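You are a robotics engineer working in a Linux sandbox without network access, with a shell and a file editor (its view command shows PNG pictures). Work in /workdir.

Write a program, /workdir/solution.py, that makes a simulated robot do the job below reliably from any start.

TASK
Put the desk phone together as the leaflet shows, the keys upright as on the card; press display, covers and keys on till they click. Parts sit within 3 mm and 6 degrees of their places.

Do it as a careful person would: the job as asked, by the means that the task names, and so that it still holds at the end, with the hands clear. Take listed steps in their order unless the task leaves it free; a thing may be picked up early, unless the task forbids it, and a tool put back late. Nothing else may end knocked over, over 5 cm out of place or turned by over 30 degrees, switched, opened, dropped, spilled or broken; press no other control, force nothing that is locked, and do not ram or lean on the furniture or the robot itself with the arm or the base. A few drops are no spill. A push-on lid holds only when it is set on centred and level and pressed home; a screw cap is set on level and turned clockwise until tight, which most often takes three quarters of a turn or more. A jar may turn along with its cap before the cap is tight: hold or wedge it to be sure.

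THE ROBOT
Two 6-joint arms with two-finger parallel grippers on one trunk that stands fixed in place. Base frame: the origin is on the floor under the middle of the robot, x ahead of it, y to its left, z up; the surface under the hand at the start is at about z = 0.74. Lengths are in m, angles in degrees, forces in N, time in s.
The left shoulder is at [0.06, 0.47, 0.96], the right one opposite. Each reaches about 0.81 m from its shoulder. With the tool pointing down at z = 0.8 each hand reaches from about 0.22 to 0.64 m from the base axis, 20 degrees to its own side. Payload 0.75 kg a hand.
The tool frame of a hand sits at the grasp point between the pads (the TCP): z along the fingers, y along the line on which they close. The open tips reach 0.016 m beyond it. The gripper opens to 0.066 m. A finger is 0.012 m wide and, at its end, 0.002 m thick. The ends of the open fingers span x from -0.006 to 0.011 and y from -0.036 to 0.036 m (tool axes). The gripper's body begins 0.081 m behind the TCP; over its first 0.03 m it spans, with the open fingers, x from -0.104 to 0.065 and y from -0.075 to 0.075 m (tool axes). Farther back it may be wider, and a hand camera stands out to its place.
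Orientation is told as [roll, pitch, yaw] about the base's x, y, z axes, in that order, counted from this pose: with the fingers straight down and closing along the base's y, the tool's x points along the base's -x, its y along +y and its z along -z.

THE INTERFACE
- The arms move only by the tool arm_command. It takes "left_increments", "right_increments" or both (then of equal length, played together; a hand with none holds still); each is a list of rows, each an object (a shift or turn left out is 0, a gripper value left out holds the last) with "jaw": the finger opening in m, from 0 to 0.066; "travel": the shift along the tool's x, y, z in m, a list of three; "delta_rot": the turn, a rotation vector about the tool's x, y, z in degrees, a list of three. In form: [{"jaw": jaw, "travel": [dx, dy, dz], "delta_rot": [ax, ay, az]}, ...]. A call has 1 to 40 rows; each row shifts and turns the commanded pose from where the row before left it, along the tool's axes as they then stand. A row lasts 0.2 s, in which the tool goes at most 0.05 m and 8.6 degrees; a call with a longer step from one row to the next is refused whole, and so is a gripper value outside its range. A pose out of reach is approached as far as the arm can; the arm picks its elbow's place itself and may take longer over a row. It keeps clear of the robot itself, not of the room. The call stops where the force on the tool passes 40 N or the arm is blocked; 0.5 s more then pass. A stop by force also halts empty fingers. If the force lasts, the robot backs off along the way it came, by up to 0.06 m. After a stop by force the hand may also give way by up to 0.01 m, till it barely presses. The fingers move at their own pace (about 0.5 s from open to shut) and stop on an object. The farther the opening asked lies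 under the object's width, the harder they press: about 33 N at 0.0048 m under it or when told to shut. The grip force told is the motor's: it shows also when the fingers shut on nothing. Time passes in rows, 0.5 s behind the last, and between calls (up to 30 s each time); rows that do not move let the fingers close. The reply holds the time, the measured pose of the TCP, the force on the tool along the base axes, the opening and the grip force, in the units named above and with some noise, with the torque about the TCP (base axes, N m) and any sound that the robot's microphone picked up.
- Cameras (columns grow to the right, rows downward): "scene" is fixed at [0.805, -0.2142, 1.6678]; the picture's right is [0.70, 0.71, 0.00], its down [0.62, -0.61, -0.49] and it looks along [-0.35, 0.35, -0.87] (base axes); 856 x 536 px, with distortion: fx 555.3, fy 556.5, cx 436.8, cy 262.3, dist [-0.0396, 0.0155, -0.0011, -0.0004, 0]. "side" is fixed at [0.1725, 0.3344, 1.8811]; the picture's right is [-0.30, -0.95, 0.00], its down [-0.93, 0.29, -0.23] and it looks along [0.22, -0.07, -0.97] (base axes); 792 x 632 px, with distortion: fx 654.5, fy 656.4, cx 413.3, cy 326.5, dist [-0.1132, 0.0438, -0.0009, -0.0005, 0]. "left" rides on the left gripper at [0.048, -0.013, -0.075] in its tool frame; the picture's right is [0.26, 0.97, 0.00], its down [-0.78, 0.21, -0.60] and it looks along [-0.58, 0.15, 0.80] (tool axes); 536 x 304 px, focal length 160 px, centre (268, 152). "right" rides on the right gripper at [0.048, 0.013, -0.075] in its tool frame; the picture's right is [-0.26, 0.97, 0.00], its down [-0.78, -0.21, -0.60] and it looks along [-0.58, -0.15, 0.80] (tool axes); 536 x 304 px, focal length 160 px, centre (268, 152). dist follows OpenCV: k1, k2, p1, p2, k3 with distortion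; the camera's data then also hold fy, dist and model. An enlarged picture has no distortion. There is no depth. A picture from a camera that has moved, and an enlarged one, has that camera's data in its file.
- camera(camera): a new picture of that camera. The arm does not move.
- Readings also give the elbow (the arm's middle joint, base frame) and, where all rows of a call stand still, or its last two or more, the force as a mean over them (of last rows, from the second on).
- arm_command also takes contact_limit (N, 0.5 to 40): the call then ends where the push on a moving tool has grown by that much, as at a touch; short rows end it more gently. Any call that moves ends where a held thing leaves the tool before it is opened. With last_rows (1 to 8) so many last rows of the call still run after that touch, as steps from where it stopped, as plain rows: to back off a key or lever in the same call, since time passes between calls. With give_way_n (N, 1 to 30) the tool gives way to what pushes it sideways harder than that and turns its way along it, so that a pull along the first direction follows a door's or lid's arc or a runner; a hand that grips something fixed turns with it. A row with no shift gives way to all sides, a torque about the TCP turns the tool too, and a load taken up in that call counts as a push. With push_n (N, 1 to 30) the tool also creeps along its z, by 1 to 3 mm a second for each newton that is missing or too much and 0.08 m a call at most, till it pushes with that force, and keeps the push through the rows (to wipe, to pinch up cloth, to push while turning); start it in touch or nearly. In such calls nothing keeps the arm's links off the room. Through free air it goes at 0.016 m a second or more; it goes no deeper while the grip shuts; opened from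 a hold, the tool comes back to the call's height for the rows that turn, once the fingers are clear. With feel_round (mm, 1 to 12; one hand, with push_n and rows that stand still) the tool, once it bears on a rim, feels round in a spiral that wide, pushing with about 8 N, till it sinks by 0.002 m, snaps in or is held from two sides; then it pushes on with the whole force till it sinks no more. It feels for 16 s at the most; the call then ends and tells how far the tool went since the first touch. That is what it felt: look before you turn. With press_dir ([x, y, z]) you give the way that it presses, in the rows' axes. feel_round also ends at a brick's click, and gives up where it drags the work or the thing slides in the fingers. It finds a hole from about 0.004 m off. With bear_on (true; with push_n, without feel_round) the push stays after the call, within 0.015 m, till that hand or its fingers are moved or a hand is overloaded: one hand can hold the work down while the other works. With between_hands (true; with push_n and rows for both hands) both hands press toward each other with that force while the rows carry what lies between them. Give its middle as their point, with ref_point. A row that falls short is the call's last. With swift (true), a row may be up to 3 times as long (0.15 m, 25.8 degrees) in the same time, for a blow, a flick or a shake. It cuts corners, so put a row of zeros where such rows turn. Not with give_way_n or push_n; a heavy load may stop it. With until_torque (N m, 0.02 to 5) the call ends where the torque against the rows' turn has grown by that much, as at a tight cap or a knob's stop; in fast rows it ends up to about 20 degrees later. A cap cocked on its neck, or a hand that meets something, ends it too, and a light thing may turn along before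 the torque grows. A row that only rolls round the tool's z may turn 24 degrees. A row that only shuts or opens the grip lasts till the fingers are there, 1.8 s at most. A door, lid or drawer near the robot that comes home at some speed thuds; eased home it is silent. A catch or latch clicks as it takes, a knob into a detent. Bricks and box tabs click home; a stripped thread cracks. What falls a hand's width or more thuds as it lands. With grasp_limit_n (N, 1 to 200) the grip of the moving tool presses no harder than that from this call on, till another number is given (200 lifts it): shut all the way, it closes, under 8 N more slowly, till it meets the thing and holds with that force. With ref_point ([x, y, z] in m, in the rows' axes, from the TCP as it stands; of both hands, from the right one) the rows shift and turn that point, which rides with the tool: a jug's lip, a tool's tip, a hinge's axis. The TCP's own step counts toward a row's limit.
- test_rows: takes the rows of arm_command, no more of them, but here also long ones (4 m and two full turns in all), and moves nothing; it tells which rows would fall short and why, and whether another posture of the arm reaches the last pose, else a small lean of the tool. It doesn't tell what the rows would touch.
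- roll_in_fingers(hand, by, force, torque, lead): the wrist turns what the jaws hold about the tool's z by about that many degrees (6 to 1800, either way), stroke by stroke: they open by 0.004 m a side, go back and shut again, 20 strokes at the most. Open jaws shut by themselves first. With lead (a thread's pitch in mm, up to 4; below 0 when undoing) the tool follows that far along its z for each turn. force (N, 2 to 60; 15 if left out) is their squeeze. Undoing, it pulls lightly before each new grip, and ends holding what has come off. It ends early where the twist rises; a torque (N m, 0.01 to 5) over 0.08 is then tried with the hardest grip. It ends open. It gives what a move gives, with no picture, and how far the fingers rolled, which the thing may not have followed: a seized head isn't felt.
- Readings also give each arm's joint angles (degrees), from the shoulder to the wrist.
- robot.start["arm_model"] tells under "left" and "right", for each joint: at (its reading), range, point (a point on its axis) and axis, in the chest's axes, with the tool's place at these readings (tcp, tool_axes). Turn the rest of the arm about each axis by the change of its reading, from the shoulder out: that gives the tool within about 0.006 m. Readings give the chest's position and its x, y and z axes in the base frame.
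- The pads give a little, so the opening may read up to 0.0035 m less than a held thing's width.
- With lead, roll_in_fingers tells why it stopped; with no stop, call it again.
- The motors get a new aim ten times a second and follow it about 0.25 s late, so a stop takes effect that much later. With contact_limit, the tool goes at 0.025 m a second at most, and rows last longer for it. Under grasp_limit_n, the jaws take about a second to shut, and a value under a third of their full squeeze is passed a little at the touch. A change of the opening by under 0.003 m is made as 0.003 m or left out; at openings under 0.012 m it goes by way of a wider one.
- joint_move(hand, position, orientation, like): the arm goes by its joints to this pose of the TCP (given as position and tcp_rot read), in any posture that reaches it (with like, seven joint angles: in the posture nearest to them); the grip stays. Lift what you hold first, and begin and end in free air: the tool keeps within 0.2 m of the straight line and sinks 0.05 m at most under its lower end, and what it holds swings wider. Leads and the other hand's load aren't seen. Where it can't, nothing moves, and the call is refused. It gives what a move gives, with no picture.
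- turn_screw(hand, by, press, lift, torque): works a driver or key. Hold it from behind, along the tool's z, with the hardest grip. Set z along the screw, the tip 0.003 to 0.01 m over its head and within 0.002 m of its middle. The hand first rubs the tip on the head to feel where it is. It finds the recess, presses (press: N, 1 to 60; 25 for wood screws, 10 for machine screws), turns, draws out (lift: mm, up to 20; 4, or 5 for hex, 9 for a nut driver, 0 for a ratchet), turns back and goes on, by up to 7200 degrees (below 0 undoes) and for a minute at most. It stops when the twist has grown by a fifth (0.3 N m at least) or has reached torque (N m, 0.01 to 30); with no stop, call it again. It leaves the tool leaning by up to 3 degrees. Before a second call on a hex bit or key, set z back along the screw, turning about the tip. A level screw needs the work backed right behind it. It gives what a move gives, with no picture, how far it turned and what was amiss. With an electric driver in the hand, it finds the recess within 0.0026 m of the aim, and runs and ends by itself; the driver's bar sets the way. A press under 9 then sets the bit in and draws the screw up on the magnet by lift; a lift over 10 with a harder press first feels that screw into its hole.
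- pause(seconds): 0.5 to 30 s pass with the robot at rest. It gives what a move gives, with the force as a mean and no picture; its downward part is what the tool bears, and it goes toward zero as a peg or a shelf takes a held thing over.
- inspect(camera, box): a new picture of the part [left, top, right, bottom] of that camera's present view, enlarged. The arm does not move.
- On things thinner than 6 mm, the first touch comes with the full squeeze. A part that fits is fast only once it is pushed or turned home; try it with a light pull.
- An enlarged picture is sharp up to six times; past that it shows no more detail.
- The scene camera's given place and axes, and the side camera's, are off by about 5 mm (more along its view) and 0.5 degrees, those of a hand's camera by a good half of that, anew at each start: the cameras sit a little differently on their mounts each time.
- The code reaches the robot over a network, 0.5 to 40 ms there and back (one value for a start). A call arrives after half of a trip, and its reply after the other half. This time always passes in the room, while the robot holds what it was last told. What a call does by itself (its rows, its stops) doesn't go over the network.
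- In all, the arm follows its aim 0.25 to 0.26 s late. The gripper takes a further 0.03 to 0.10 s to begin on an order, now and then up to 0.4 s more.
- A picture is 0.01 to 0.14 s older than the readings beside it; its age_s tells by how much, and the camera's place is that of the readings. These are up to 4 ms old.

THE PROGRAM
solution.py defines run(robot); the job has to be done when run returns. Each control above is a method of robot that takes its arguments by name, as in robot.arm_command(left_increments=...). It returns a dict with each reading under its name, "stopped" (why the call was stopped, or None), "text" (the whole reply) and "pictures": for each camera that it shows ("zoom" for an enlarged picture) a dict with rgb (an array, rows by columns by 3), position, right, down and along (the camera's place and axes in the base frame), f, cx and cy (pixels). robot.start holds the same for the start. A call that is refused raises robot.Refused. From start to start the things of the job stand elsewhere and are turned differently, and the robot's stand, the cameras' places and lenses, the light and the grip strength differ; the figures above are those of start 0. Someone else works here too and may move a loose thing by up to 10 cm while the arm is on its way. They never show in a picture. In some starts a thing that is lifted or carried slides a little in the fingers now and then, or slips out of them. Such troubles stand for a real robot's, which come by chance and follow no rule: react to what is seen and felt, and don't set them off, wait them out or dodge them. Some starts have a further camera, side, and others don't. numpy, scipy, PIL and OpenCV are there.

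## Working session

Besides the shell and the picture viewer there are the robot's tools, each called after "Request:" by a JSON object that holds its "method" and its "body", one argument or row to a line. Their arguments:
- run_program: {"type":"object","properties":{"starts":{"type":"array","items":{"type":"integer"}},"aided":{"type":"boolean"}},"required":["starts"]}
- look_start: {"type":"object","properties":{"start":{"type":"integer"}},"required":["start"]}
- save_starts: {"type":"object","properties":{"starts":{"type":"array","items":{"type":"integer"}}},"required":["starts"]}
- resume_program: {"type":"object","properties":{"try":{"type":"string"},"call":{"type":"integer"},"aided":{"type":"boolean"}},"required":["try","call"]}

Start 0 reads:
time_s: 0.0
left_position: [0.4311, 0.3322, 1.0295]
left_tcp_rot: [0.2, 0.6, -0.1]
left_contact_force: [0.3, -0.9, -0.2]
left_torque: [-0.03, 0.0, -0.02]
left_finger_gap: 0.0659
left_finger_force: 0.0
left_joint angles: [20.4, 7.7, 0.0, 86.2, 0.0, 86.8, 20.3]
left_elbow: [0.1532, 0.4352, 1.2489]
right_position: [0.349, -0.0592, 0.9755]
right_tcp_rot: [-0.5, 0.4, 0.1]
right_contact_force: [0.0, 0.7, 0.7]
right_torque: [-0.03, 0.01, -0.02]
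right_finger_gap: 0.0659
right_finger_force: 0.0
right_joint angles: [54.9, 30.8, 0.0, 61.5, 0.1, 88.4, 54.8]
right_elbow: [0.178, -0.3032, 1.1869]
chest position: [-0.0001, -0.0001, 0.9599]
chest axes: [[1.0, 0.0, 0.0], [0.0, 1.0, 0.0], [0.0, 0.0, 1.0]]
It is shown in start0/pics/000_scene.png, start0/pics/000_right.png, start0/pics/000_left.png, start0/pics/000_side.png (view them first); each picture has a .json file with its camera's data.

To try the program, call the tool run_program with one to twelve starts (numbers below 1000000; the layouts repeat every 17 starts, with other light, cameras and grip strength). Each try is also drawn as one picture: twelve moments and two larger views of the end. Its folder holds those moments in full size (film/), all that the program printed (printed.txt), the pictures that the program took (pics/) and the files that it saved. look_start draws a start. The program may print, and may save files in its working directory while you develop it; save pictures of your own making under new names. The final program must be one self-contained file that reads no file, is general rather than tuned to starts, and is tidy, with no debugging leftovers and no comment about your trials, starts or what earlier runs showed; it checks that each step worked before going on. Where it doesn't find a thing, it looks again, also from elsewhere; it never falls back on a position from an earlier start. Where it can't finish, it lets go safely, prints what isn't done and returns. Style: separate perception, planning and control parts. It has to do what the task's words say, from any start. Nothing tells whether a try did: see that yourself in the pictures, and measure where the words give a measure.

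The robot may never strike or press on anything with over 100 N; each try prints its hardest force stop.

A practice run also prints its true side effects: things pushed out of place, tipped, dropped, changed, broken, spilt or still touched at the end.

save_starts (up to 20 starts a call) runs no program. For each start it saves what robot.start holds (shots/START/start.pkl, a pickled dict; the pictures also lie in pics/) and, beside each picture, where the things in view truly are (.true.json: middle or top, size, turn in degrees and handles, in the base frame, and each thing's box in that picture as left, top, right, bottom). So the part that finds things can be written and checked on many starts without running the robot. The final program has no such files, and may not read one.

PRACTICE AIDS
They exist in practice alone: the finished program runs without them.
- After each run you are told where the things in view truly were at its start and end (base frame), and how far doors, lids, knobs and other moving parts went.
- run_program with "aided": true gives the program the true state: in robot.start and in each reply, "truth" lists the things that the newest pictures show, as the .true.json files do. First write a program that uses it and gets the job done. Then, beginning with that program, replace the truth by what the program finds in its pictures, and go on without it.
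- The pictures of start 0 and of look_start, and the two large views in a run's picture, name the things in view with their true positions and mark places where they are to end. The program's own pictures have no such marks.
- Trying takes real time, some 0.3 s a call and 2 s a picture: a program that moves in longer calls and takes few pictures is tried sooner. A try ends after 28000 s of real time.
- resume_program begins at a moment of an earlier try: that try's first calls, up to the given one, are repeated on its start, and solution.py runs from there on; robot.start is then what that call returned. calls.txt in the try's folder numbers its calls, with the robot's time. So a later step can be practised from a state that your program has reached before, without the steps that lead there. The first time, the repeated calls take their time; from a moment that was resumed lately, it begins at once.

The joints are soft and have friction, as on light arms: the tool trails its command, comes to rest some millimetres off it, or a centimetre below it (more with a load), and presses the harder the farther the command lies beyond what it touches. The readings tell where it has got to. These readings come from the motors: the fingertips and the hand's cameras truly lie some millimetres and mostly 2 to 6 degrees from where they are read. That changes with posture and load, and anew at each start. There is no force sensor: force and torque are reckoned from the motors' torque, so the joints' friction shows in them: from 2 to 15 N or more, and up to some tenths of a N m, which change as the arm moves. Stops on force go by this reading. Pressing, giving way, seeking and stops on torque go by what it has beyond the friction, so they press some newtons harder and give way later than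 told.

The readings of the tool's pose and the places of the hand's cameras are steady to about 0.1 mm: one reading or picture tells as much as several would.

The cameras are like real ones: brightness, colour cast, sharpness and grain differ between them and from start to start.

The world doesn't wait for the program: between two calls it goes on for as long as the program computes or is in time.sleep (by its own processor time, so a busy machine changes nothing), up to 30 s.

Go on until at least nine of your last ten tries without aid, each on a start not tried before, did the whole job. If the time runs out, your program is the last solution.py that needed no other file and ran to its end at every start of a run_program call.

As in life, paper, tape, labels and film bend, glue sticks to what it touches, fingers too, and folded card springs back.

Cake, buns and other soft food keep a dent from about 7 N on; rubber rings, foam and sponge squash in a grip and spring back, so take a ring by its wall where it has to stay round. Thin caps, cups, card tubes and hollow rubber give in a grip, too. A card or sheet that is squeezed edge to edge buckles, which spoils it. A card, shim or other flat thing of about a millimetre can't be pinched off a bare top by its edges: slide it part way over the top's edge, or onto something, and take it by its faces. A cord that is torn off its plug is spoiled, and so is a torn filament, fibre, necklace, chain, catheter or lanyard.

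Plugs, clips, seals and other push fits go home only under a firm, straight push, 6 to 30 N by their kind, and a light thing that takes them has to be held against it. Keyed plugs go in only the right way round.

```bash
cd /workdir; ls -laR . | head -50; for f in start0/pics/*.json; do echo $f; cat $f; echo; done; nproc; free -g; python3 -V; pip list 2>/dev/null
```

```text
.:
total 16
drwxr-xr-x  4 agent agent 4096 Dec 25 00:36 .
drwxr-xr-x 22 root  root  4096 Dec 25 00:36 ..
drwxr-xr-x  2 agent agent 4096 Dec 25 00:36 pics
drwxr-xr-x  3 agent agent 4096 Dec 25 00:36 start0

./pics:
total 8
drwxr-xr-x 2 agent agent 4096 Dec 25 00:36 .
drwxr-xr-x 4 agent agent 4096 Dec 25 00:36 ..

./start0:
total 12
drwxr-xr-x 3 agent agent 4096 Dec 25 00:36 .
drwxr-xr-x 4 agent agent 4096 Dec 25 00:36 ..
drwxr-xr-x 2 agent agent 4096 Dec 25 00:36 pics

./start0/pics:
total 1744
drwxr-xr-x 2 agent agent   4096 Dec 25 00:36 .
drwxr-xr-x 3 agent agent   4096 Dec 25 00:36 ..
-rw-r--r-- 1 agent agent    198 Jan  1  1970 000_left.json
-rw-r--r-- 1 agent agent 229927 Jan  1  1970 000_left.png
-rw-r--r-- 1 agent agent    197 Jan  1  1970 000_right.json
-rw-r--r-- 1 agent agent 211757 Jan  1  1970 000_right.png
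-rw-r--r-- 1 agent agent    276 Jan  1  1970 000_scene.json
-rw-r--r-- 1 agent agent 678403 Jan  1  1970 000_scene.png
-rw-r--r-- 1 agent agent    279 Jan  1  1970 000_side.json
-rw-r--r-- 1 agent agent 631229 Jan  1  1970 000_side.png
start0/pics/000_left.json
{"position": [0.3831, 0.3182, 1.1051], "right": [-0.2551, 0.9669, 0.0066], "down": [0.7822, 0.2023, 0.5892], "along": [0.5683, 0.1555, -0.8079], "f": 159.9, "cx": 268.0, "cy": 152.0, "age_s": 0.025}
start0/pics/000_right.json
{"position": [0.3013, -0.0457, 1.0502], "right": [0.2538, 0.9672, -0.011], "down": [0.7803, -0.198, 0.5932], "along": [0.5717, -0.159, -0.805], "f": 159.9, "cx": 268.0, "cy": 152.0, "age_s": 0.023}
start0/pics/000_scene.json
{"position": [0.805, -0.2142, 1.6678], "right": [0.7008, 0.7133, 0.0], "down": [0.6204, -0.6095, -0.4937], "along": [-0.3522, 0.346, -0.8696], "f": 555.3, "cx": 436.8, "cy": 262.3, "fy": 556.5, "dist": [-0.0396, 0.0155, -0.0011, -0.0004, 0], "model": "radial", "age_s": 0.035}
start0/pics/000_side.json
{"position": [0.1725, 0.3344, 1.8811], "right": [-0.2985, -0.9544, 0.0], "down": [-0.9279, 0.2902, -0.2341], "along": [0.2235, -0.0699, -0.9722], "f": 654.5, "cx": 413.3, "cy": 326.5, "fy": 656.4, "dist": [-0.1132, 0.0438, -0.0009, -0.0005, 0], "model": "radial", "age_s": 0.026}
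2
               total        used        free      shared  buff/cache   available
Mem:               3           0           3           0           0           3
Swap:              0           0           0
Python 3.13.15
```

View /workdir/start0/pics/000_scene.png

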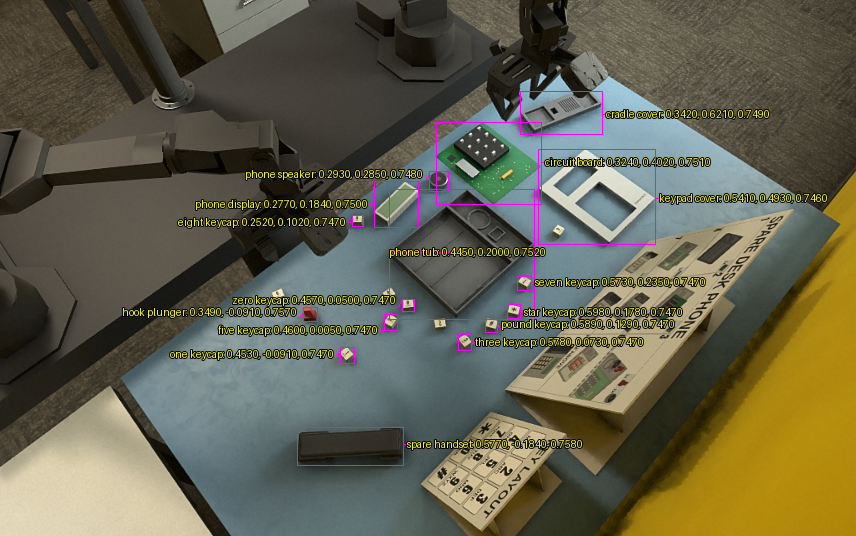

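View /workdir/start0/pics/000_side.png

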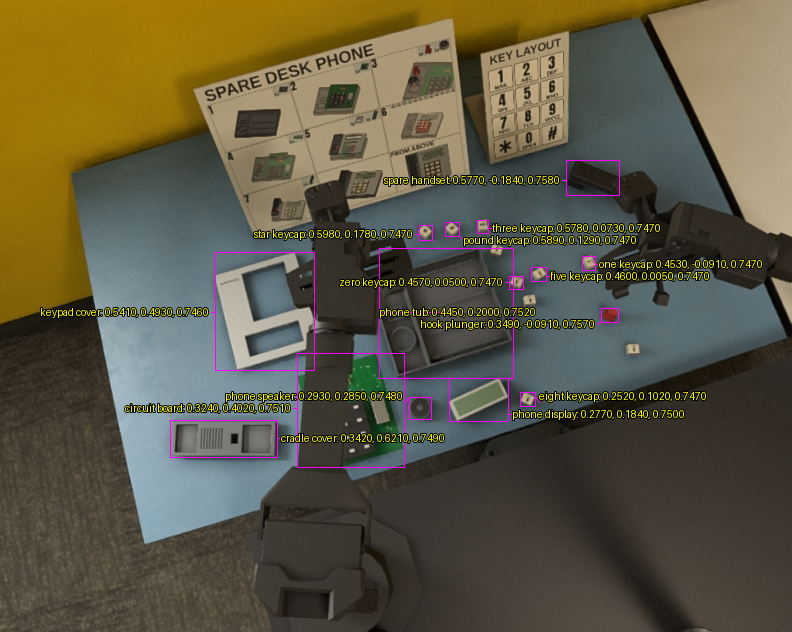

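View /workdir/start0/pics/000_right.png

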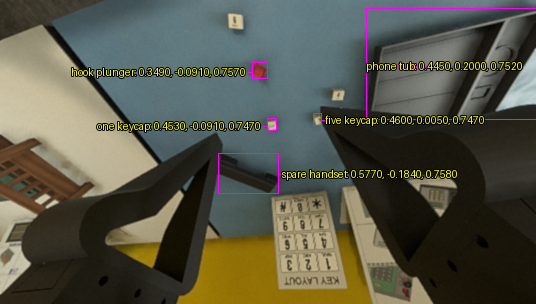

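View /workdir/start0/pics/000_left.png

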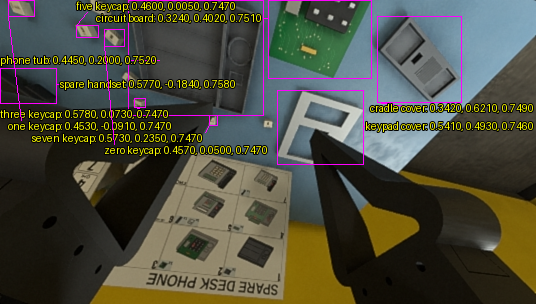

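Request:
{"method": "save_starts", "body": {
  "starts": [0,1,2,3,4,5,6,7,8,9,10,11,12,13,14,15,16]
}}

```text
shots/0: start.pkl, pics/000_scene.true.json, pics/000_right.true.json, pics/000_left.true.json, pics/000_side.true.json
shots/1: start.pkl, pics/000_scene.true.json, pics/000_right.true.json, pics/000_left.true.json, pics/000_side.true.json
shots/2: start.pkl, pics/000_scene.true.json, pics/000_right.true.json, pics/000_left.true.json, pics/000_side.true.json
shots/3: start.pkl, pics/000_scene.true.json, pics/000_right.true.json, pics/000_left.true.json, pics/000_side.true.json
shots/4: start.pkl, pics/000_scene.true.json, pics/000_right.true.json, pics/000_left.true.json, pics/000_side.true.json
shots/5: start.pkl, pics/000_scene.true.json, pics/000_right.true.json, pics/000_left.true.json, pics/000_side.true.json
shots/6: start.pkl, pics/000_scene.true.json, pics/000_right.true.json, pics/000_left.true.json, pics/000_side.true.json
shots/7: start.pkl, pics/000_scene.true.json, pics/000_right.true.json, pics/000_left.true.json, pics/000_side.true.json
shots/8: start.pkl, pics/000_scene.true.json, pics/000_right.true.json, pics/000_left.true.json, pics/000_side.true.json
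shots/9: start.pkl, pics/000_scene.true.json, pics/000_right.true.json, pics/000_left.true.json, pics/000_side.true.json
shots/10: start.pkl, pics/000_scene.true.json, pics/000_right.true.json, pics/000_left.true.json, pics/000_side.true.json
shots/11: start.pkl, pics/000_scene.true.json, pics/000_right.true.json, pics/000_left.true.json, pics/000_side.true.json
shots/12: start.pkl, pics/000_scene.true.json, pics/000_right.true.json, pics/000_left.true.json, pics/000_side.true.json
shots/13: start.pkl, pics/000_scene.true.json, pics/000_right.true.json, pics/000_left.true.json, pics/000_side.true.json
shots/14: start.pkl, pics/000_scene.true.json, pics/000_right.true.json, pics/000_left.true.json, pics/000_side.true.json
shots/15: start.pkl, pics/000_scene.true.json, pics/000_right.true.json, pics/000_left.true.json, pics/000_side.true.json
shots/16: start.pkl, pics/000_scene.true.json, pics/000_right.true.json, pics/000_left.true.json, pics/000_side.true.json
```

```bash
cd /workdir; python3 -c "
import numpy, scipy, cv2, PIL
print(numpy.__version__, scipy.__version__, cv2.__version__, PIL.__version__)
"; python3 -c "help('modules')" 2>/dev/null | head -120; which gcc g++ cc; lscpu | head -20
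```

```text
2.3.5 1.16.1 4.12.0 12.3.0

Please wait a moment while I gather a list of all available modules...

OpenGL              _stat               fcntl               readline
PIL                 _statistics         filecmp             reprlib
__future__          _string             fileinput           resource
__hello__           _strptime           fnmatch             rlcompleter
__phello__          _struct             fractions           robot_link
_abc                _suggestions        fsspec              runpy
_aix_support        _symtable           ftplib              sched
_android_support    _sysconfig          functools           scipy
_apple_support      _sysconfigdata__linux_x86_64-linux-gnu gc                  secrets
_ast                _testbuffer         genericpath         select
_asyncio            _testcapi           getopt              selectors
_bisect             _testclinic         getpass             shelve
_blake2             _testclinic_limited gettext             shlex
_bz2                _testexternalinspection glfw                shutil
_codecs             _testimportmultiple glob                signal
_codecs_cn          _testinternalcapi   graphlib            site
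_codecs_hk          _testlimitedcapi    grp                 smtplib
_codecs_iso2022     _testmultiphase     gzip                socket
_codecs_jp          _testsinglephase    hashlib             socketserver
_codecs_kr          _thread             heapq               sqlite3
_codecs_tw          _threading_local    hmac                sre_compile
_collections        _tokenize           html                sre_constants
_collections_abc    _tracemalloc        http                sre_parse
_colorize           _typing             idlelib             ssl
_compat_pickle      _uuid               imaplib             stat
_compression        _warnings           importlib           statistics
_contextvars        _weakref            importlib_resources string
_csv                _weakrefset         inspect             stringprep
_ctypes             _xxtestfuzz         io                  struct
_ctypes_test        _zoneinfo           ipaddress           subprocess
_curses             abc                 itertools           symtable
_curses_panel       absl                json                sys
_datetime           antigravity         keyword             sysconfig
_dbm                argparse            linecache           syslog
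_decimal            array               locale              tabnanny
_elementtree        ast                 logging             tarfile
_functools          asyncio             lzma                tempfile
_gdbm               atexit              mailbox             termios
_hashlib            base64              marshal             test
_heapq              bdb                 math                textwrap
_imp                binascii            mimetypes           this
_interpchannels     bisect              mmap                threading
_interpqueues       builtins            modulefinder        time
_interpreters       bz2                 mujoco              timeit
_io                 cProfile            multiprocessing     tkinter
_ios_support        calendar            netrc               token
_json               cmath               ntpath              tokenize
_locale             cmd                 nturl2path          tomllib
_lsprof             code                numbers             trace
_lzma               codecs              numpy               traceback
_markupbase         codeop              opcode              tracemalloc
_md5                collections         operator            tty
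_multibytecodec     colorsys            optparse            turtle
_multiprocessing    compileall          os                  turtledemo
_opcode             concurrent          pathlib             types
_opcode_metadata    configparser        pdb                 typing
_operator           contextlib          pickle              typing_extensions
_osx_support        contextvars         pickletools         unicodedata
_pickle             copy                pkgutil             unittest
_posixshmem         copyreg             platform            urllib
_posixsubprocess    csv                 plistlib            uuid
_py_abc             ctypes              poplib              venv
_pydatetime         curses              posix               warnings
_pydecimal          cv2                 posixpath           wave
_pyio               dataclasses         pprint              weakref
_pylong             datetime            profile             webbrowser
_pyrepl             dbm                 pstats              wsgiref
_queue              decimal             pty                 xml
_random             difflib             pwd                 xmlrpc
_sha1               dis                 py_compile          xxlimited
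_sha2               doctest             pyclbr              xxlimited_35
_sha3               email               pydoc               xxsubtype
_signal             encodings           pydoc_data          zipapp
_sitebuiltins       ensurepip           pyexpat             zipfile
_socket             enum                queue               zipimport
_sqlite3            errno               quopri              zipp
_sre                etils               random              zlib
_ssl                faulthandler        re                  zoneinfo

Enter any module name to get more help.  Or, type "modules spam" to search
for modules whose name or summary contain the string "spam".
which: no gcc in (/usr/local/sbin:/usr/local/bin:/usr/sbin:/usr/bin:/sbin:/bin)
which: no g++ in (/usr/local/sbin:/usr/local/bin:/usr/sbin:/usr/bin:/sbin:/bin)
which: no cc in (/usr/local/sbin:/usr/local/bin:/usr/sbin:/usr/bin:/sbin:/bin)
bash: lscpu: command not found
```

```bash
cd /workdir; ls shots/0 shots/0/pics; cat shots/0/pics/000_scene.true.json; echo; python3 -c "
import pickle
d=pickle.load(open('shots/0/start.pkl','rb'))
for k,v in d.items():
    if k=='pictures':
        for c,p in v.items(): print(c,{kk:(vv if kk!='rgb' else vv.shape) for kk,vv in p.items()})
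    else: print(k,':',v)
"
```

```text
shots/0:
pics
start.pkl

shots/0/pics:
000_left.json
000_left.png
000_left.true.json
000_right.json
000_right.png
000_right.true.json
000_scene.json
000_scene.png
000_scene.true.json
000_side.json
000_side.png
000_side.true.json
{"time_s": 0.0, "things": [{"name": "phone tub", "centre": [0.445, 0.2, 0.752], "size": [0.21, 0.18, 0.024], "yaw": -90.0, "tilt": 0, "foot_top_z": [0.74, 0.764], "box": [389, 189, 534, 319]}, {"name": "circuit board", "centre": [0.324, 0.402, 0.751], "size": [0.145, 0.173, 0.023], "yaw": -91.0, "tilt": 0, "foot_top_z": [0.74, 0.763], "box": [436, 122, 541, 204]}, {"name": "phone speaker", "centre": [0.293, 0.285, 0.748], "size": [0.038, 0.038, 0.017], "yaw": 159.0, "tilt": 0, "foot_top_z": [0.74, 0.757], "box": [429, 171, 448, 191]}, {"name": "hook plunger", "centre": [0.349, -0.091, 0.757], "size": [0.022, 0.016, 0.035], "yaw": 50.0, "tilt": 0, "foot_top_z": [0.74, 0.775], "box": [303, 307, 317, 321]}, {"name": "spare handset", "centre": [0.577, -0.184, 0.758], "size": [0.046, 0.164, 0.036], "yaw": 139.0, "tilt": 0, "foot_top_z": [0.74, 0.776], "box": [297, 427, 403, 465]}, {"name": "phone display", "centre": [0.277, 0.184, 0.75], "size": [0.096, 0.036, 0.02], "yaw": -83.0, "tilt": 0, "foot_top_z": [0.74, 0.76], "box": [374, 181, 418, 227]}, {"name": "cradle cover", "centre": [0.342, 0.621, 0.749], "size": [0.058, 0.18, 0.018], "yaw": 163.0, "tilt": 0, "foot_top_z": [0.74, 0.758], "box": [520, 91, 602, 134]}, {"name": "keypad cover", "centre": [0.541, 0.493, 0.746], "size": [0.152, 0.18, 0.013], "yaw": 90.0, "tilt": 0, "foot_top_z": [0.74, 0.753], "box": [538, 149, 655, 244]}, {"name": "eight keycap", "centre": [0.252, 0.102, 0.747], "size": [0.019, 0.016, 0.015], "yaw": 47.0, "tilt": 0, "foot_top_z": [0.74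, 0.755], "box": [352, 215, 363, 226]}, {"name": "star keycap", "centre": [0.598, 0.178, 0.747], "size": [0.019, 0.016, 0.015], "yaw": 30.0, "tilt": 0, "foot_top_z": [0.74, 0.755], "box": [507, 304, 520, 318]}, {"name": "three keycap", "centre": [0.578, 0.073, 0.747], "size": [0.019, 0.016, 0.015], "yaw": -8.0, "tilt": 0, "foot_top_z": [0.74, 0.755], "box": [458, 334, 471, 350]}, {"name": "five keycap", "centre": [0.46, 0.005, 0.747], "size": [0.019, 0.016, 0.015], "yaw": 104.0, "tilt": 0, "foot_top_z": [0.74, 0.755], "box": [384, 314, 397, 330]}, {"name": "pound keycap", "centre": [0.589, 0.129, 0.747], "size": [0.019, 0.016, 0.015], "yaw": 29.0, "tilt": 0, "foot_top_z": [0.74, 0.755], "box": [485, 319, 497, 332]}, {"name": "one keycap", "centre": [0.453, -0.091, 0.747], "size": [0.019, 0.016, 0.015], "yaw": -1.0, "tilt": 0, "foot_top_z": [0.74, 0.755], "box": [340, 347, 354, 363]}, {"name": "seven keycap", "centre": [0.573, 0.235, 0.747], "size": [0.019, 0.016, 0.015], "yaw": -168.0, "tilt": 0, "foot_top_z": [0.74, 0.755], "box": [517, 276, 531, 290]}, {"name": "zero keycap", "centre": [0.457, 0.05, 0.747], "size": [0.019, 0.016, 0.015], "yaw": 53.0, "tilt": 0, "foot_top_z": [0.74, 0.755], "box": [402, 299, 414, 311]}]}
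stopped : None
text : time_s: 0.0
left_position: [0.4311, 0.3322, 1.0295]
left_tcp_rot: [0.2, 0.6, -0.1]
left_contact_force: [0.3, -0.9, -0.2]
left_torque: [-0.03, 0.0, -0.02]
left_finger_gap: 0.0659
left_finger_force: 0.0
left_joint angles: [20.4, 7.7, 0.0, 86.2, 0.0, 86.8, 20.3]
left_elbow: [0.1532, 0.4352, 1.2489]
right_position: [0.349, -0.0592, 0.9755]
right_tcp_rot: [-0.5, 0.4, 0.1]
right_contact_force: [0.0, 0.7, 0.7]
right_torque: [-0.03, 0.01, -0.02]
right_finger_gap: 0.0659
right_finger_force: 0.0
right_joint angles: [54.9, 30.8, 0.0, 61.5, 0.1, 88.4, 54.8]
right_elbow: [0.178, -0.3032, 1.1869]
chest position: [-0.0001, -0.0001, 0.9599]
chest axes: [[1.0, 0.0, 0.0], [0.0, 1.0, 0.0], [0.0, 0.0, 1.0]]
time_s : 0.0
left_position : [0.4311, 0.3322, 1.0295]
left_tcp_rot : [0.2, 0.6, -0.1]
left_contact_force : [0.3, -0.9, -0.2]
left_torque : [-0.03, 0.0, -0.02]
left_finger_gap : 0.0659
left_finger_force : 0.0
left_joint angles : [20.4, 7.7, 0.0, 86.2, 0.0, 86.8, 20.3]
left_elbow : [0.1532, 0.4352, 1.2489]
right_position : [0.349, -0.0592, 0.9755]
right_tcp_rot : [-0.5, 0.4, 0.1]
right_contact_force : [0.0, 0.7, 0.7]
right_torque : [-0.03, 0.01, -0.02]
right_finger_gap : 0.0659
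right_finger_force : 0.0
right_joint angles : [54.9, 30.8, 0.0, 61.5, 0.1, 88.4, 54.8]
right_elbow : [0.178, -0.3032, 1.1869]
chest position : [-0.0001, -0.0001, 0.9599]
chest axes : [[1.0, 0.0, 0.0], [0.0, 1.0, 0.0], [0.0, 0.0, 1.0]]
scene {'position': array([ 0.805 , -0.2142,  1.6678]), 'right': array([0.7008, 0.7133, 0.    ]), 'down': array([ 0.6204, -0.6095, -0.4937]), 'along': array([-0.3522,  0.346 , -0.8696]), 'f': 555.3, 'cx': 436.8, 'cy': 262.3, 'fy': 556.5, 'dist': array([-0.0396,  0.0155, -0.0011, -0.0004,  0.    ]), 'model': 'radial', 'age_s': 0.035, 'rgb': (536, 856, 3)}
right {'position': array([ 0.3013, -0.0457,  1.0502]), 'right': array([ 0.2538,  0.9672, -0.011 ]), 'down': array([ 0.7803, -0.198 ,  0.5932]), 'along': array([ 0.5717, -0.159 , -0.805 ]), 'f': 159.9, 'cx': 268.0, 'cy': 152.0, 'age_s': 0.023, 'rgb': (304, 536, 3)}
left {'position': array([0.3831, 0.3182, 1.1051]), 'right': array([-0.2551,  0.9669,  0.0066]), 'down': array([0.7822, 0.2023, 0.5892]), 'along': array([ 0.5683,  0.1555, -0.8079]), 'f': 159.9, 'cx': 268.0, 'cy': 152.0, 'age_s': 0.025, 'rgb': (304, 536, 3)}
side {'position': array([0.1725, 0.3344, 1.8811]), 'right': array([-0.2985, -0.9544,  0.    ]), 'down': array([-0.9279,  0.2902, -0.2341]), 'along': array([ 0.2235, -0.0699, -0.9722]), 'f': 654.5, 'cx': 413.3, 'cy': 326.5, 'fy': 656.4, 'dist': array([-0.1132,  0.0438, -0.0009, -0.0005,  0.    ]), 'model': 'radial', 'age_s': 0.026, 'rgb': (632, 792, 3)}
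arm_model : {'left': {'at': [20.41, 7.65, 0.0, 86.2, 0.0, 86.83, 20.28], 'range': [[-175.0, 175.0], [-104.0, 70.0], [0.0, 0.0], [2.0, 178.0], [-175.0, 175.0], [-105.0, 126.0], [-175.0, 175.0]], 'point': [[0.06, 0.47, -0.0481], [0.06, 0.47, 0.0], [0.06, 0.47, 0.0], [0.1528, 0.4355, 0.2894], [0.3398, 0.3659, 0.276], [0.4333, 0.3311, 0.2692], [0.4321, 0.3316, 0.1645]], 'axis': [[0.0, 0.0, -1.0], [0.3487, 0.9372, 0.0], [0.0, 0.0, 0.0], [0.3487, 0.9372, 0.0], [-0.9351, 0.3479, 0.0672], [0.3487, 0.9372, 0.0001], [0.0111, -0.0042, 0.9999]], 'slides': [False, False, False, False, False, False, False], 'tcp': [0.4311, 0.332, 0.0695], 'tool_axes': [[-0.9999, 0.0014, 0.0103], [0.0014, 1.0, 0.0042], [-0.0103, 0.0042, -0.9999]]}, 'right': {'at': [54.88, 30.78, 0.0, 61.52, 0.05, 88.37, 54.75], 'range': [[-175.0, 175.0], [-104.0, 70.0], [0.0, 0.0], [2.0, 178.0], [-175.0, 175.0], [-105.0, 126.0], [-175.0, 175.0]], 'point': [[0.06, -0.47, -0.048], [0.06, -0.47, 0.0], [0.06, -0.47, 0.0], [0.1777, -0.3026, 0.2273], [0.2927, -0.1391, 0.2192], [0.3502, -0.0574, 0.2152], [0.3494, -0.0583, 0.1105]], 'axis': [[0.0, 0.0, 1.0], [-0.818, 0.5753, 0.0], [0.0, 0.0, 0.0], [-0.818, 0.5753, 0.0], [0.5748, 0.8173, -0.0402], [-0.818, 0.5753, 0.0009], [-0.0075, -0.0091, -0.9999]], 'slides': [False, False, False, False, False, False, False], 'tcp': [0.3488, -0.0592, 0.0155], 'tool_axes': [[-1.0, -0.0014, 0.0067], [-0.0015, 1.0, -0.009], [-0.0067, -0.0091, -0.9999]]}}
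```

```bash
cd /workdir; mkdir -p dev view; cat > dev/list_starts.py <<'EOF'
import pickle, json, glob, numpy as np, cv2
ims=[]
for s in range(17):
    d=pickle.load(open(f'shots/{s}/start.pkl','rb'))
    th={}
    for f in glob.glob(f'shots/{s}/pics/*.true.json'):
        for t in json.load(open(f))['things']: th[t['name']]=t
    print('== start',s,list(d['pictures']),d['left_position'],d['right_position'],d['chest position'], 'scene',d['pictures']['scene']['position'],d['pictures']['scene']['f'],d['pictures']['scene']['rgb'].shape)
    for n,t in th.items():
        print('   ',n,t['centre'],t['size'],t['yaw'],t['tilt'],t['foot_top_z'], {k:v for k,v in t.items() if k not in('name','centre','size','yaw','tilt','foot_top_z','box')} or '')
    ims.append(cv2.resize(d['pictures']['scene']['rgb'],(856,536))[:,:,::-1])
for k in range(0,17,4):
    g=ims[k:k+4]
    while len(g)<4: g.append(np.zeros_like(ims[0]))
    cv2.imwrite(f'view/scenes{k//4}.jpg',np.vstack([np.hstack(g[:2]),np.hstack(g[2:])]),[cv2.IMWRITE_JPEG_QUALITY,92])
EOF
python3 dev/list_starts.py > dev/starts.txt; grep == dev/starts.txt; sed -n 22,90p dev/starts.txt
```

```text
== start 0 ['scene', 'right', 'left', 'side'] [0.4311, 0.3322, 1.0295] [0.349, -0.0592, 0.9755] [-0.0001, -0.0001, 0.9599] scene [ 0.805  -0.2142  1.6678] 555.3 (536, 856, 3)
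== start 1 ['scene', 'right', 'left', 'side'] [0.3517, 0.2267, 1.0192] [0.3436, -0.0833, 0.9756] [0.0, 0.0001, 0.9599] scene [0.1842 0.2668 1.8395] 659.2 (536, 856, 3)
== start 2 ['scene', 'right', 'left', 'side'] [0.3292, 0.1312, 1.0362] [0.3068, -0.1773, 1.0629] [0.0001, 0.0002, 0.96] scene [-0.2172 -0.4912  1.2547] 698.4 (536, 856, 3)
== start 3 ['scene', 'right', 'left', 'side'] [0.4051, 0.2435, 1.018] [0.2682, -0.1106, 1.0791] [-0.0001, 0.0, 0.9601] scene [ 0.8767 -0.3976  1.5657] 595.9 (536, 856, 3)
== start 4 ['scene', 'right', 'left', 'side'] [0.461, 0.3707, 0.9761] [0.2888, -0.0116, 0.9519] [-0.0001, 0.0002, 0.9599] scene [ 0.6066 -0.2701  1.6825] 549.3 (536, 856, 3)
== start 5 ['scene', 'right', 'left', 'side'] [0.3517, 0.2254, 1.0662] [0.2869, -0.042, 1.073] [0.0001, 0.0002, 0.96] scene [ 0.4283 -0.784   1.1689] 614.0 (536, 856, 3)
== start 6 ['scene', 'right', 'left', 'side'] [0.3235, 0.1443, 1.0445] [0.273, -0.0976, 1.06] [0.0, -0.0001, 0.9602] scene [-0.3316 -0.3577  1.2359] 698.4 (536, 856, 3)
== start 7 ['scene', 'right', 'left', 'side'] [0.3452, 0.0819, 1.0393] [0.4146, -0.2693, 1.0272] [-0.0001, 0.0, 0.9601] scene [ 0.1827 -0.7796  1.2673] 619.1 (536, 856, 3)
== start 8 ['scene', 'right', 'left', 'side'] [0.367, 0.2002, 1.0325] [0.3307, -0.1267, 1.0439] [-0.0001, -0.0001, 0.96] scene [-0.1952 -0.4314  1.2928] 686.0 (536, 856, 3)
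== start 9 ['scene', 'right', 'left', 'side'] [0.4115, 0.2414, 0.9805] [0.2821, -0.0668, 1.046] [-0.0, 0.0, 0.9599] scene [ 0.6787 -0.5128  1.6109] 568.1 (536, 856, 3)
== start 10 ['scene', 'right', 'left', 'side'] [0.3668, 0.2014, 1.0394] [0.3229, -0.1444, 1.0151] [0.0001, -0.0001, 0.96] scene [ 0.6073 -0.7995  1.11  ] 640.7 (536, 856, 3)
== start 11 ['scene', 'right', 'left', 'side'] [0.3793, 0.1756, 0.9902] [0.3874, -0.231, 0.9879] [0.0, -0.0, 0.9599] scene [-0.1442  0.0219  1.4846] 341.0 (536, 856, 3)
== start 12 ['scene', 'right', 'left', 'side'] [0.3732, 0.2618, 0.9934] [0.3443, -0.0799, 0.9897] [-0.0001, 0.0, 0.9601] scene [ 0.6527 -0.8652  1.5778] 698.4 (536, 856, 3)
== start 13 ['scene', 'right', 'left', 'side'] [0.3663, 0.3587, 0.9783] [0.3511, -0.043, 0.9813] [-0.0001, -0.0001, 0.9598] scene [0.1507 0.2304 1.8226] 698.4 (536, 856, 3)
== start 14 ['scene', 'right', 'left', 'side'] [0.3679, 0.1993, 1.0123] [0.2705, -0.1051, 1.0733] [-0.0002, 0.0002, 0.96] scene [-0.0807  1.0086  1.2367] 629.1 (536, 856, 3)
== start 15 ['scene', 'right', 'left', 'side'] [0.3362, 0.1123, 1.0362] [0.3101, -0.1718, 1.0781] [-0.0, -0.0, 0.96] scene [ 0.8374 -0.6403  1.4117] 651.6 (536, 856, 3)
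== start 16 ['scene', 'right', 'left', 'side'] [0.3938, 0.2759, 1.0553] [0.3511, -0.044, 1.0068] [0.0002, -0.0, 0.96] scene [0.1347 0.2995 1.8478] 648.6 (536, 856, 3)
    hook plunger [0.574, 0.314, 0.757] [0.022, 0.016, 0.035] 12.0 0 [0.74, 0.775] 
    spare handset [0.483, -0.152, 0.758] [0.046, 0.164, 0.036] 71.0 0 [0.74, 0.776] 
    phone display [0.304, 0.144, 0.75] [0.096, 0.036, 0.02] -94.0 0 [0.74, 0.76] 
    cradle cover [0.372, 0.679, 0.749] [0.058, 0.18, 0.018] -39.0 0 [0.74, 0.758] 
    keypad cover [0.552, 0.492, 0.746] [0.152, 0.18, 0.013] 3.0 0 [0.74, 0.753] 
    eight keycap [0.632, 0.133, 0.747] [0.019, 0.016, 0.015] 165.0 0 [0.74, 0.755] 
    star keycap [0.389, 0.037, 0.747] [0.019, 0.016, 0.015] -11.0 0 [0.74, 0.755] 
    three keycap [0.303, 0.219, 0.747] [0.019, 0.016, 0.015] 160.0 0 [0.74, 0.755] 
    five keycap [0.422, 0.075, 0.747] [0.019, 0.016, 0.015] 119.0 0 [0.74, 0.755] 
    pound keycap [0.478, -0.046, 0.747] [0.019, 0.016, 0.015] -96.0 0 [0.74, 0.755] 
    one keycap [0.36, -0.012, 0.747] [0.019, 0.016, 0.015] -172.0 0 [0.74, 0.755] 
    seven keycap [0.258, 0.164, 0.747] [0.019, 0.016, 0.015] 82.0 0 [0.74, 0.755] 
    zero keycap [0.249, 0.091, 0.747] [0.019, 0.016, 0.015] 74.0 0 [0.74, 0.755] 
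== start 2 ['scene', 'right', 'left', 'side'] [0.3292, 0.1312, 1.0362] [0.3068, -0.1773, 1.0629] [0.0001, 0.0002, 0.96] scene [-0.2172 -0.4912  1.2547] 698.4 (536, 856, 3)
    phone tub [0.501, 0.171, 0.752] [0.21, 0.18, 0.024] -89.0 0 [0.74, 0.764] 
    circuit board [0.374, 0.394, 0.751] [0.145, 0.173, 0.023] -97.0 0 [0.74, 0.763] 
    phone speaker [0.362, 0.522, 0.748] [0.038, 0.038, 0.017] -126.0 0 [0.74, 0.757] 
    hook plunger [0.611, -0.052, 0.757] [0.022, 0.016, 0.035] 150.0 0 [0.74, 0.775] 
    spare handset [0.627, -0.194, 0.758] [0.046, 0.164, 0.036] -38.0 0 [0.74, 0.776] 
    phone display [0.354, 0.061, 0.75] [0.096, 0.036, 0.02] -92.0 0 [0.74, 0.76] 
    cradle cover [0.499, 0.577, 0.749] [0.058, 0.18, 0.018] -83.0 0 [0.74, 0.758] 
    keypad cover [0.586, 0.388, 0.746] [0.152, 0.18, 0.013] 0.0 0 [0.74, 0.753] 
    eight keycap [0.39, -0.212, 0.747] [0.019, 0.016, 0.015] -165.0 0 [0.74, 0.755] 
    star keycap [0.4, 0.034, 0.747] [0.019, 0.016, 0.015] -168.0 0 [0.74, 0.755] 
    three keycap [0.31, -0.067, 0.747] [0.019, 0.016, 0.015] -54.0 0 [0.74, 0.755] 
    five keycap [0.401, -0.004, 0.747] [0.019, 0.016, 0.015] 163.0 0 [0.74, 0.755] 
    pound keycap [0.361, -0.05, 0.747] [0.019, 0.016, 0.015] 125.0 0 [0.74, 0.755] 
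    one keycap [0.535, 0.009, 0.747] [0.019, 0.016, 0.015] -95.0 0 [0.74, 0.755] 
    seven keycap [0.569, -0.047, 0.747] [0.019, 0.016, 0.015] 47.0 0 [0.74, 0.755] 
    zero keycap [0.385, -0.103, 0.747] [0.019, 0.016, 0.015] -88.0 0 [0.74, 0.755] 
== start 3 ['scene', 'right', 'left', 'side'] [0.4051, 0.2435, 1.018] [0.2682, -0.1106, 1.0791] [-0.0001, 0.0, 0.9601] scene [ 0.8767 -0.3976  1.5657] 595.9 (536, 856, 3)
    phone tub [0.471, 0.194, 0.752] [0.21, 0.18, 0.024] -89.0 0 [0.74, 0.764] 
    circuit board [0.391, 0.419, 0.751] [0.145, 0.173, 0.023] 79.0 0 [0.74, 0.763] 
    phone speaker [0.34, 0.224, 0.748] [0.038, 0.038, 0.017] -2.0 0 [0.74, 0.757] 
    hook plunger [0.3, -0.115, 0.757] [0.022, 0.016, 0.035] -77.0 0 [0.74, 0.775] 
    spare handset [0.533, -0.206, 0.758] [0.046, 0.164, 0.036] -34.0 0 [0.74, 0.776] 
    phone display [0.334, -0.058, 0.75] [0.096, 0.036, 0.02] -4.0 0 [0.74, 0.76] 
    cradle cover [0.404, 0.63, 0.749] [0.058, 0.18, 0.018] -72.0 0 [0.74, 0.758] 
    keypad cover [0.622, 0.435, 0.746] [0.152, 0.18, 0.013] 7.0 0 [0.74, 0.753] 
    eight keycap [0.552, 0.022, 0.747] [0.019, 0.016, 0.015] -13.0 0 [0.74, 0.755] 
    star keycap [0.293, 0.265, 0.747] [0.019, 0.016, 0.015] -168.0 0 [0.74, 0.755] 
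    three keycap [0.621, 0.139, 0.747] [0.019, 0.016, 0.015] -26.0 0 [0.74, 0.755] 
    five keycap [0.484, -0.074, 0.747] [0.019, 0.016, 0.015] 146.0 0 [0.74, 0.755] 
    pound keycap [0.587, -0.043, 0.747] [0.019, 0.016, 0.015] 156.0 0 [0.74, 0.755] 
    one keycap [0.62, 0.308, 0.747] [0.019, 0.016, 0.015] 67.0 0 [0.74, 0.755] 
    seven keycap [0.426, 0.051, 0.747] [0.019, 0.016, 0.015] 129.0 0 [0.74, 0.755] 
    zero keycap [0.34, 0.047, 0.747] [0.019, 0.016, 0.015] -117.0 0 [0.74, 0.755] 
== start 4 ['scene', 'right', 'left', 'side'] [0.461, 0.3707, 0.9761] [0.2888, -0.0116, 0.9519] [-0.0001, 0.0002, 0.9599] scene [ 0.6066 -0.2701  1.6825] 549.3 (536, 856, 3)
    phone tub [0.436, 0.286, 0.752] [0.21, 0.18, 0.024] 2.0 0 [0.74, 0.764] 
    circuit board [0.337, 0.49, 0.751] [0.145, 0.173, 0.023] -97.0 0 [0.74, 0.763] 
    phone speaker [0.283, 0.33, 0.748] [0.038, 0.038, 0.017] 14.0 0 [0.74, 0.757] 
    hook plunger [0.264, 0.248, 0.757] [0.022, 0.016, 0.035] 64.0 0 [0.74, 0.775] 
    spare handset [0.571, 0.003, 0.758] [0.046, 0.164, 0.036] -4.0 0 [0.74, 0.776] 
    phone display [0.271, 0.148, 0.75] [0.096, 0.036, 0.02] -96.0 0 [0.74, 0.76] 
    cradle cover [0.339, 0.711, 0.749] [0.058, 0.18, 0.018] 173.0 0 [0.74, 0.758] 
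    keypad cover [0.562, 0.583, 0.746] [0.152, 0.18, 0.013] 0.0 0 [0.74, 0.753] 
    eight keycap [0.51, -0.03, 0.747] [0.019, 0.016, 0.015] 26.0 0 [0.74, 0.755] 
    star keycap [0.511, 0.435, 0.747] [0.019, 0.016, 0.015] -4.0 0 [0.74, 0.755] 
    three keycap [0.44, 0.049, 0.747] [0.019, 0.016, 0.015] -78.0 0 [0.74, 0.755] 
    five keycap [0.305, -0.015, 0.747] [0.019, 0.016, 0.015] -144.0 0 [0.74, 0.755] 
    pound keycap [0.493, 0.12, 0.747] [0.019, 0.016, 0.015] -21.0 0 [0.74, 0.755] 
    one keycap [0.592, 0.154, 0.747] [0.019, 0.016, 0.015] -132.0 0 [0.74, 0.755] 
    seven keycap [0.438, -0.004, 0.747] [0.019, 0.016, 0.015] 178.0 0 [0.74, 0.755] 
    zero keycap [0.617, 0.297, 0.747] [0.019, 0.016, 0.015] 47.0 0 [0.74, 0.755] 
== start 5 ['scene', 'right', 'left', 'side'] [0.3517, 0.2254, 1.0662] [0.2869, -0.042, 1.073] [0.0001, 0.0002, 0.96] scene [ 0.4283 -0.784   1.1689] 614.0 (536, 856, 3)
    phone tub [0.428, 0.218, 0.752] [0.21, 0.18, 0.024] -87.0 0 [0.74, 0.764] 
    circuit board [0.356, 0.427, 0.751] [0.145, 0.173, 0.023] -90.0 0 [0.74, 0.763] 
    phone speaker [0.351, 0.046, 0.748] [0.038, 0.038, 0.017] -75.0 0 [0.74, 0.757] 
    hook plunger [0.272, 0.29, 0.757] [0.022, 0.016, 0.035] 169.0 0 [0.74, 0.775] 
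```

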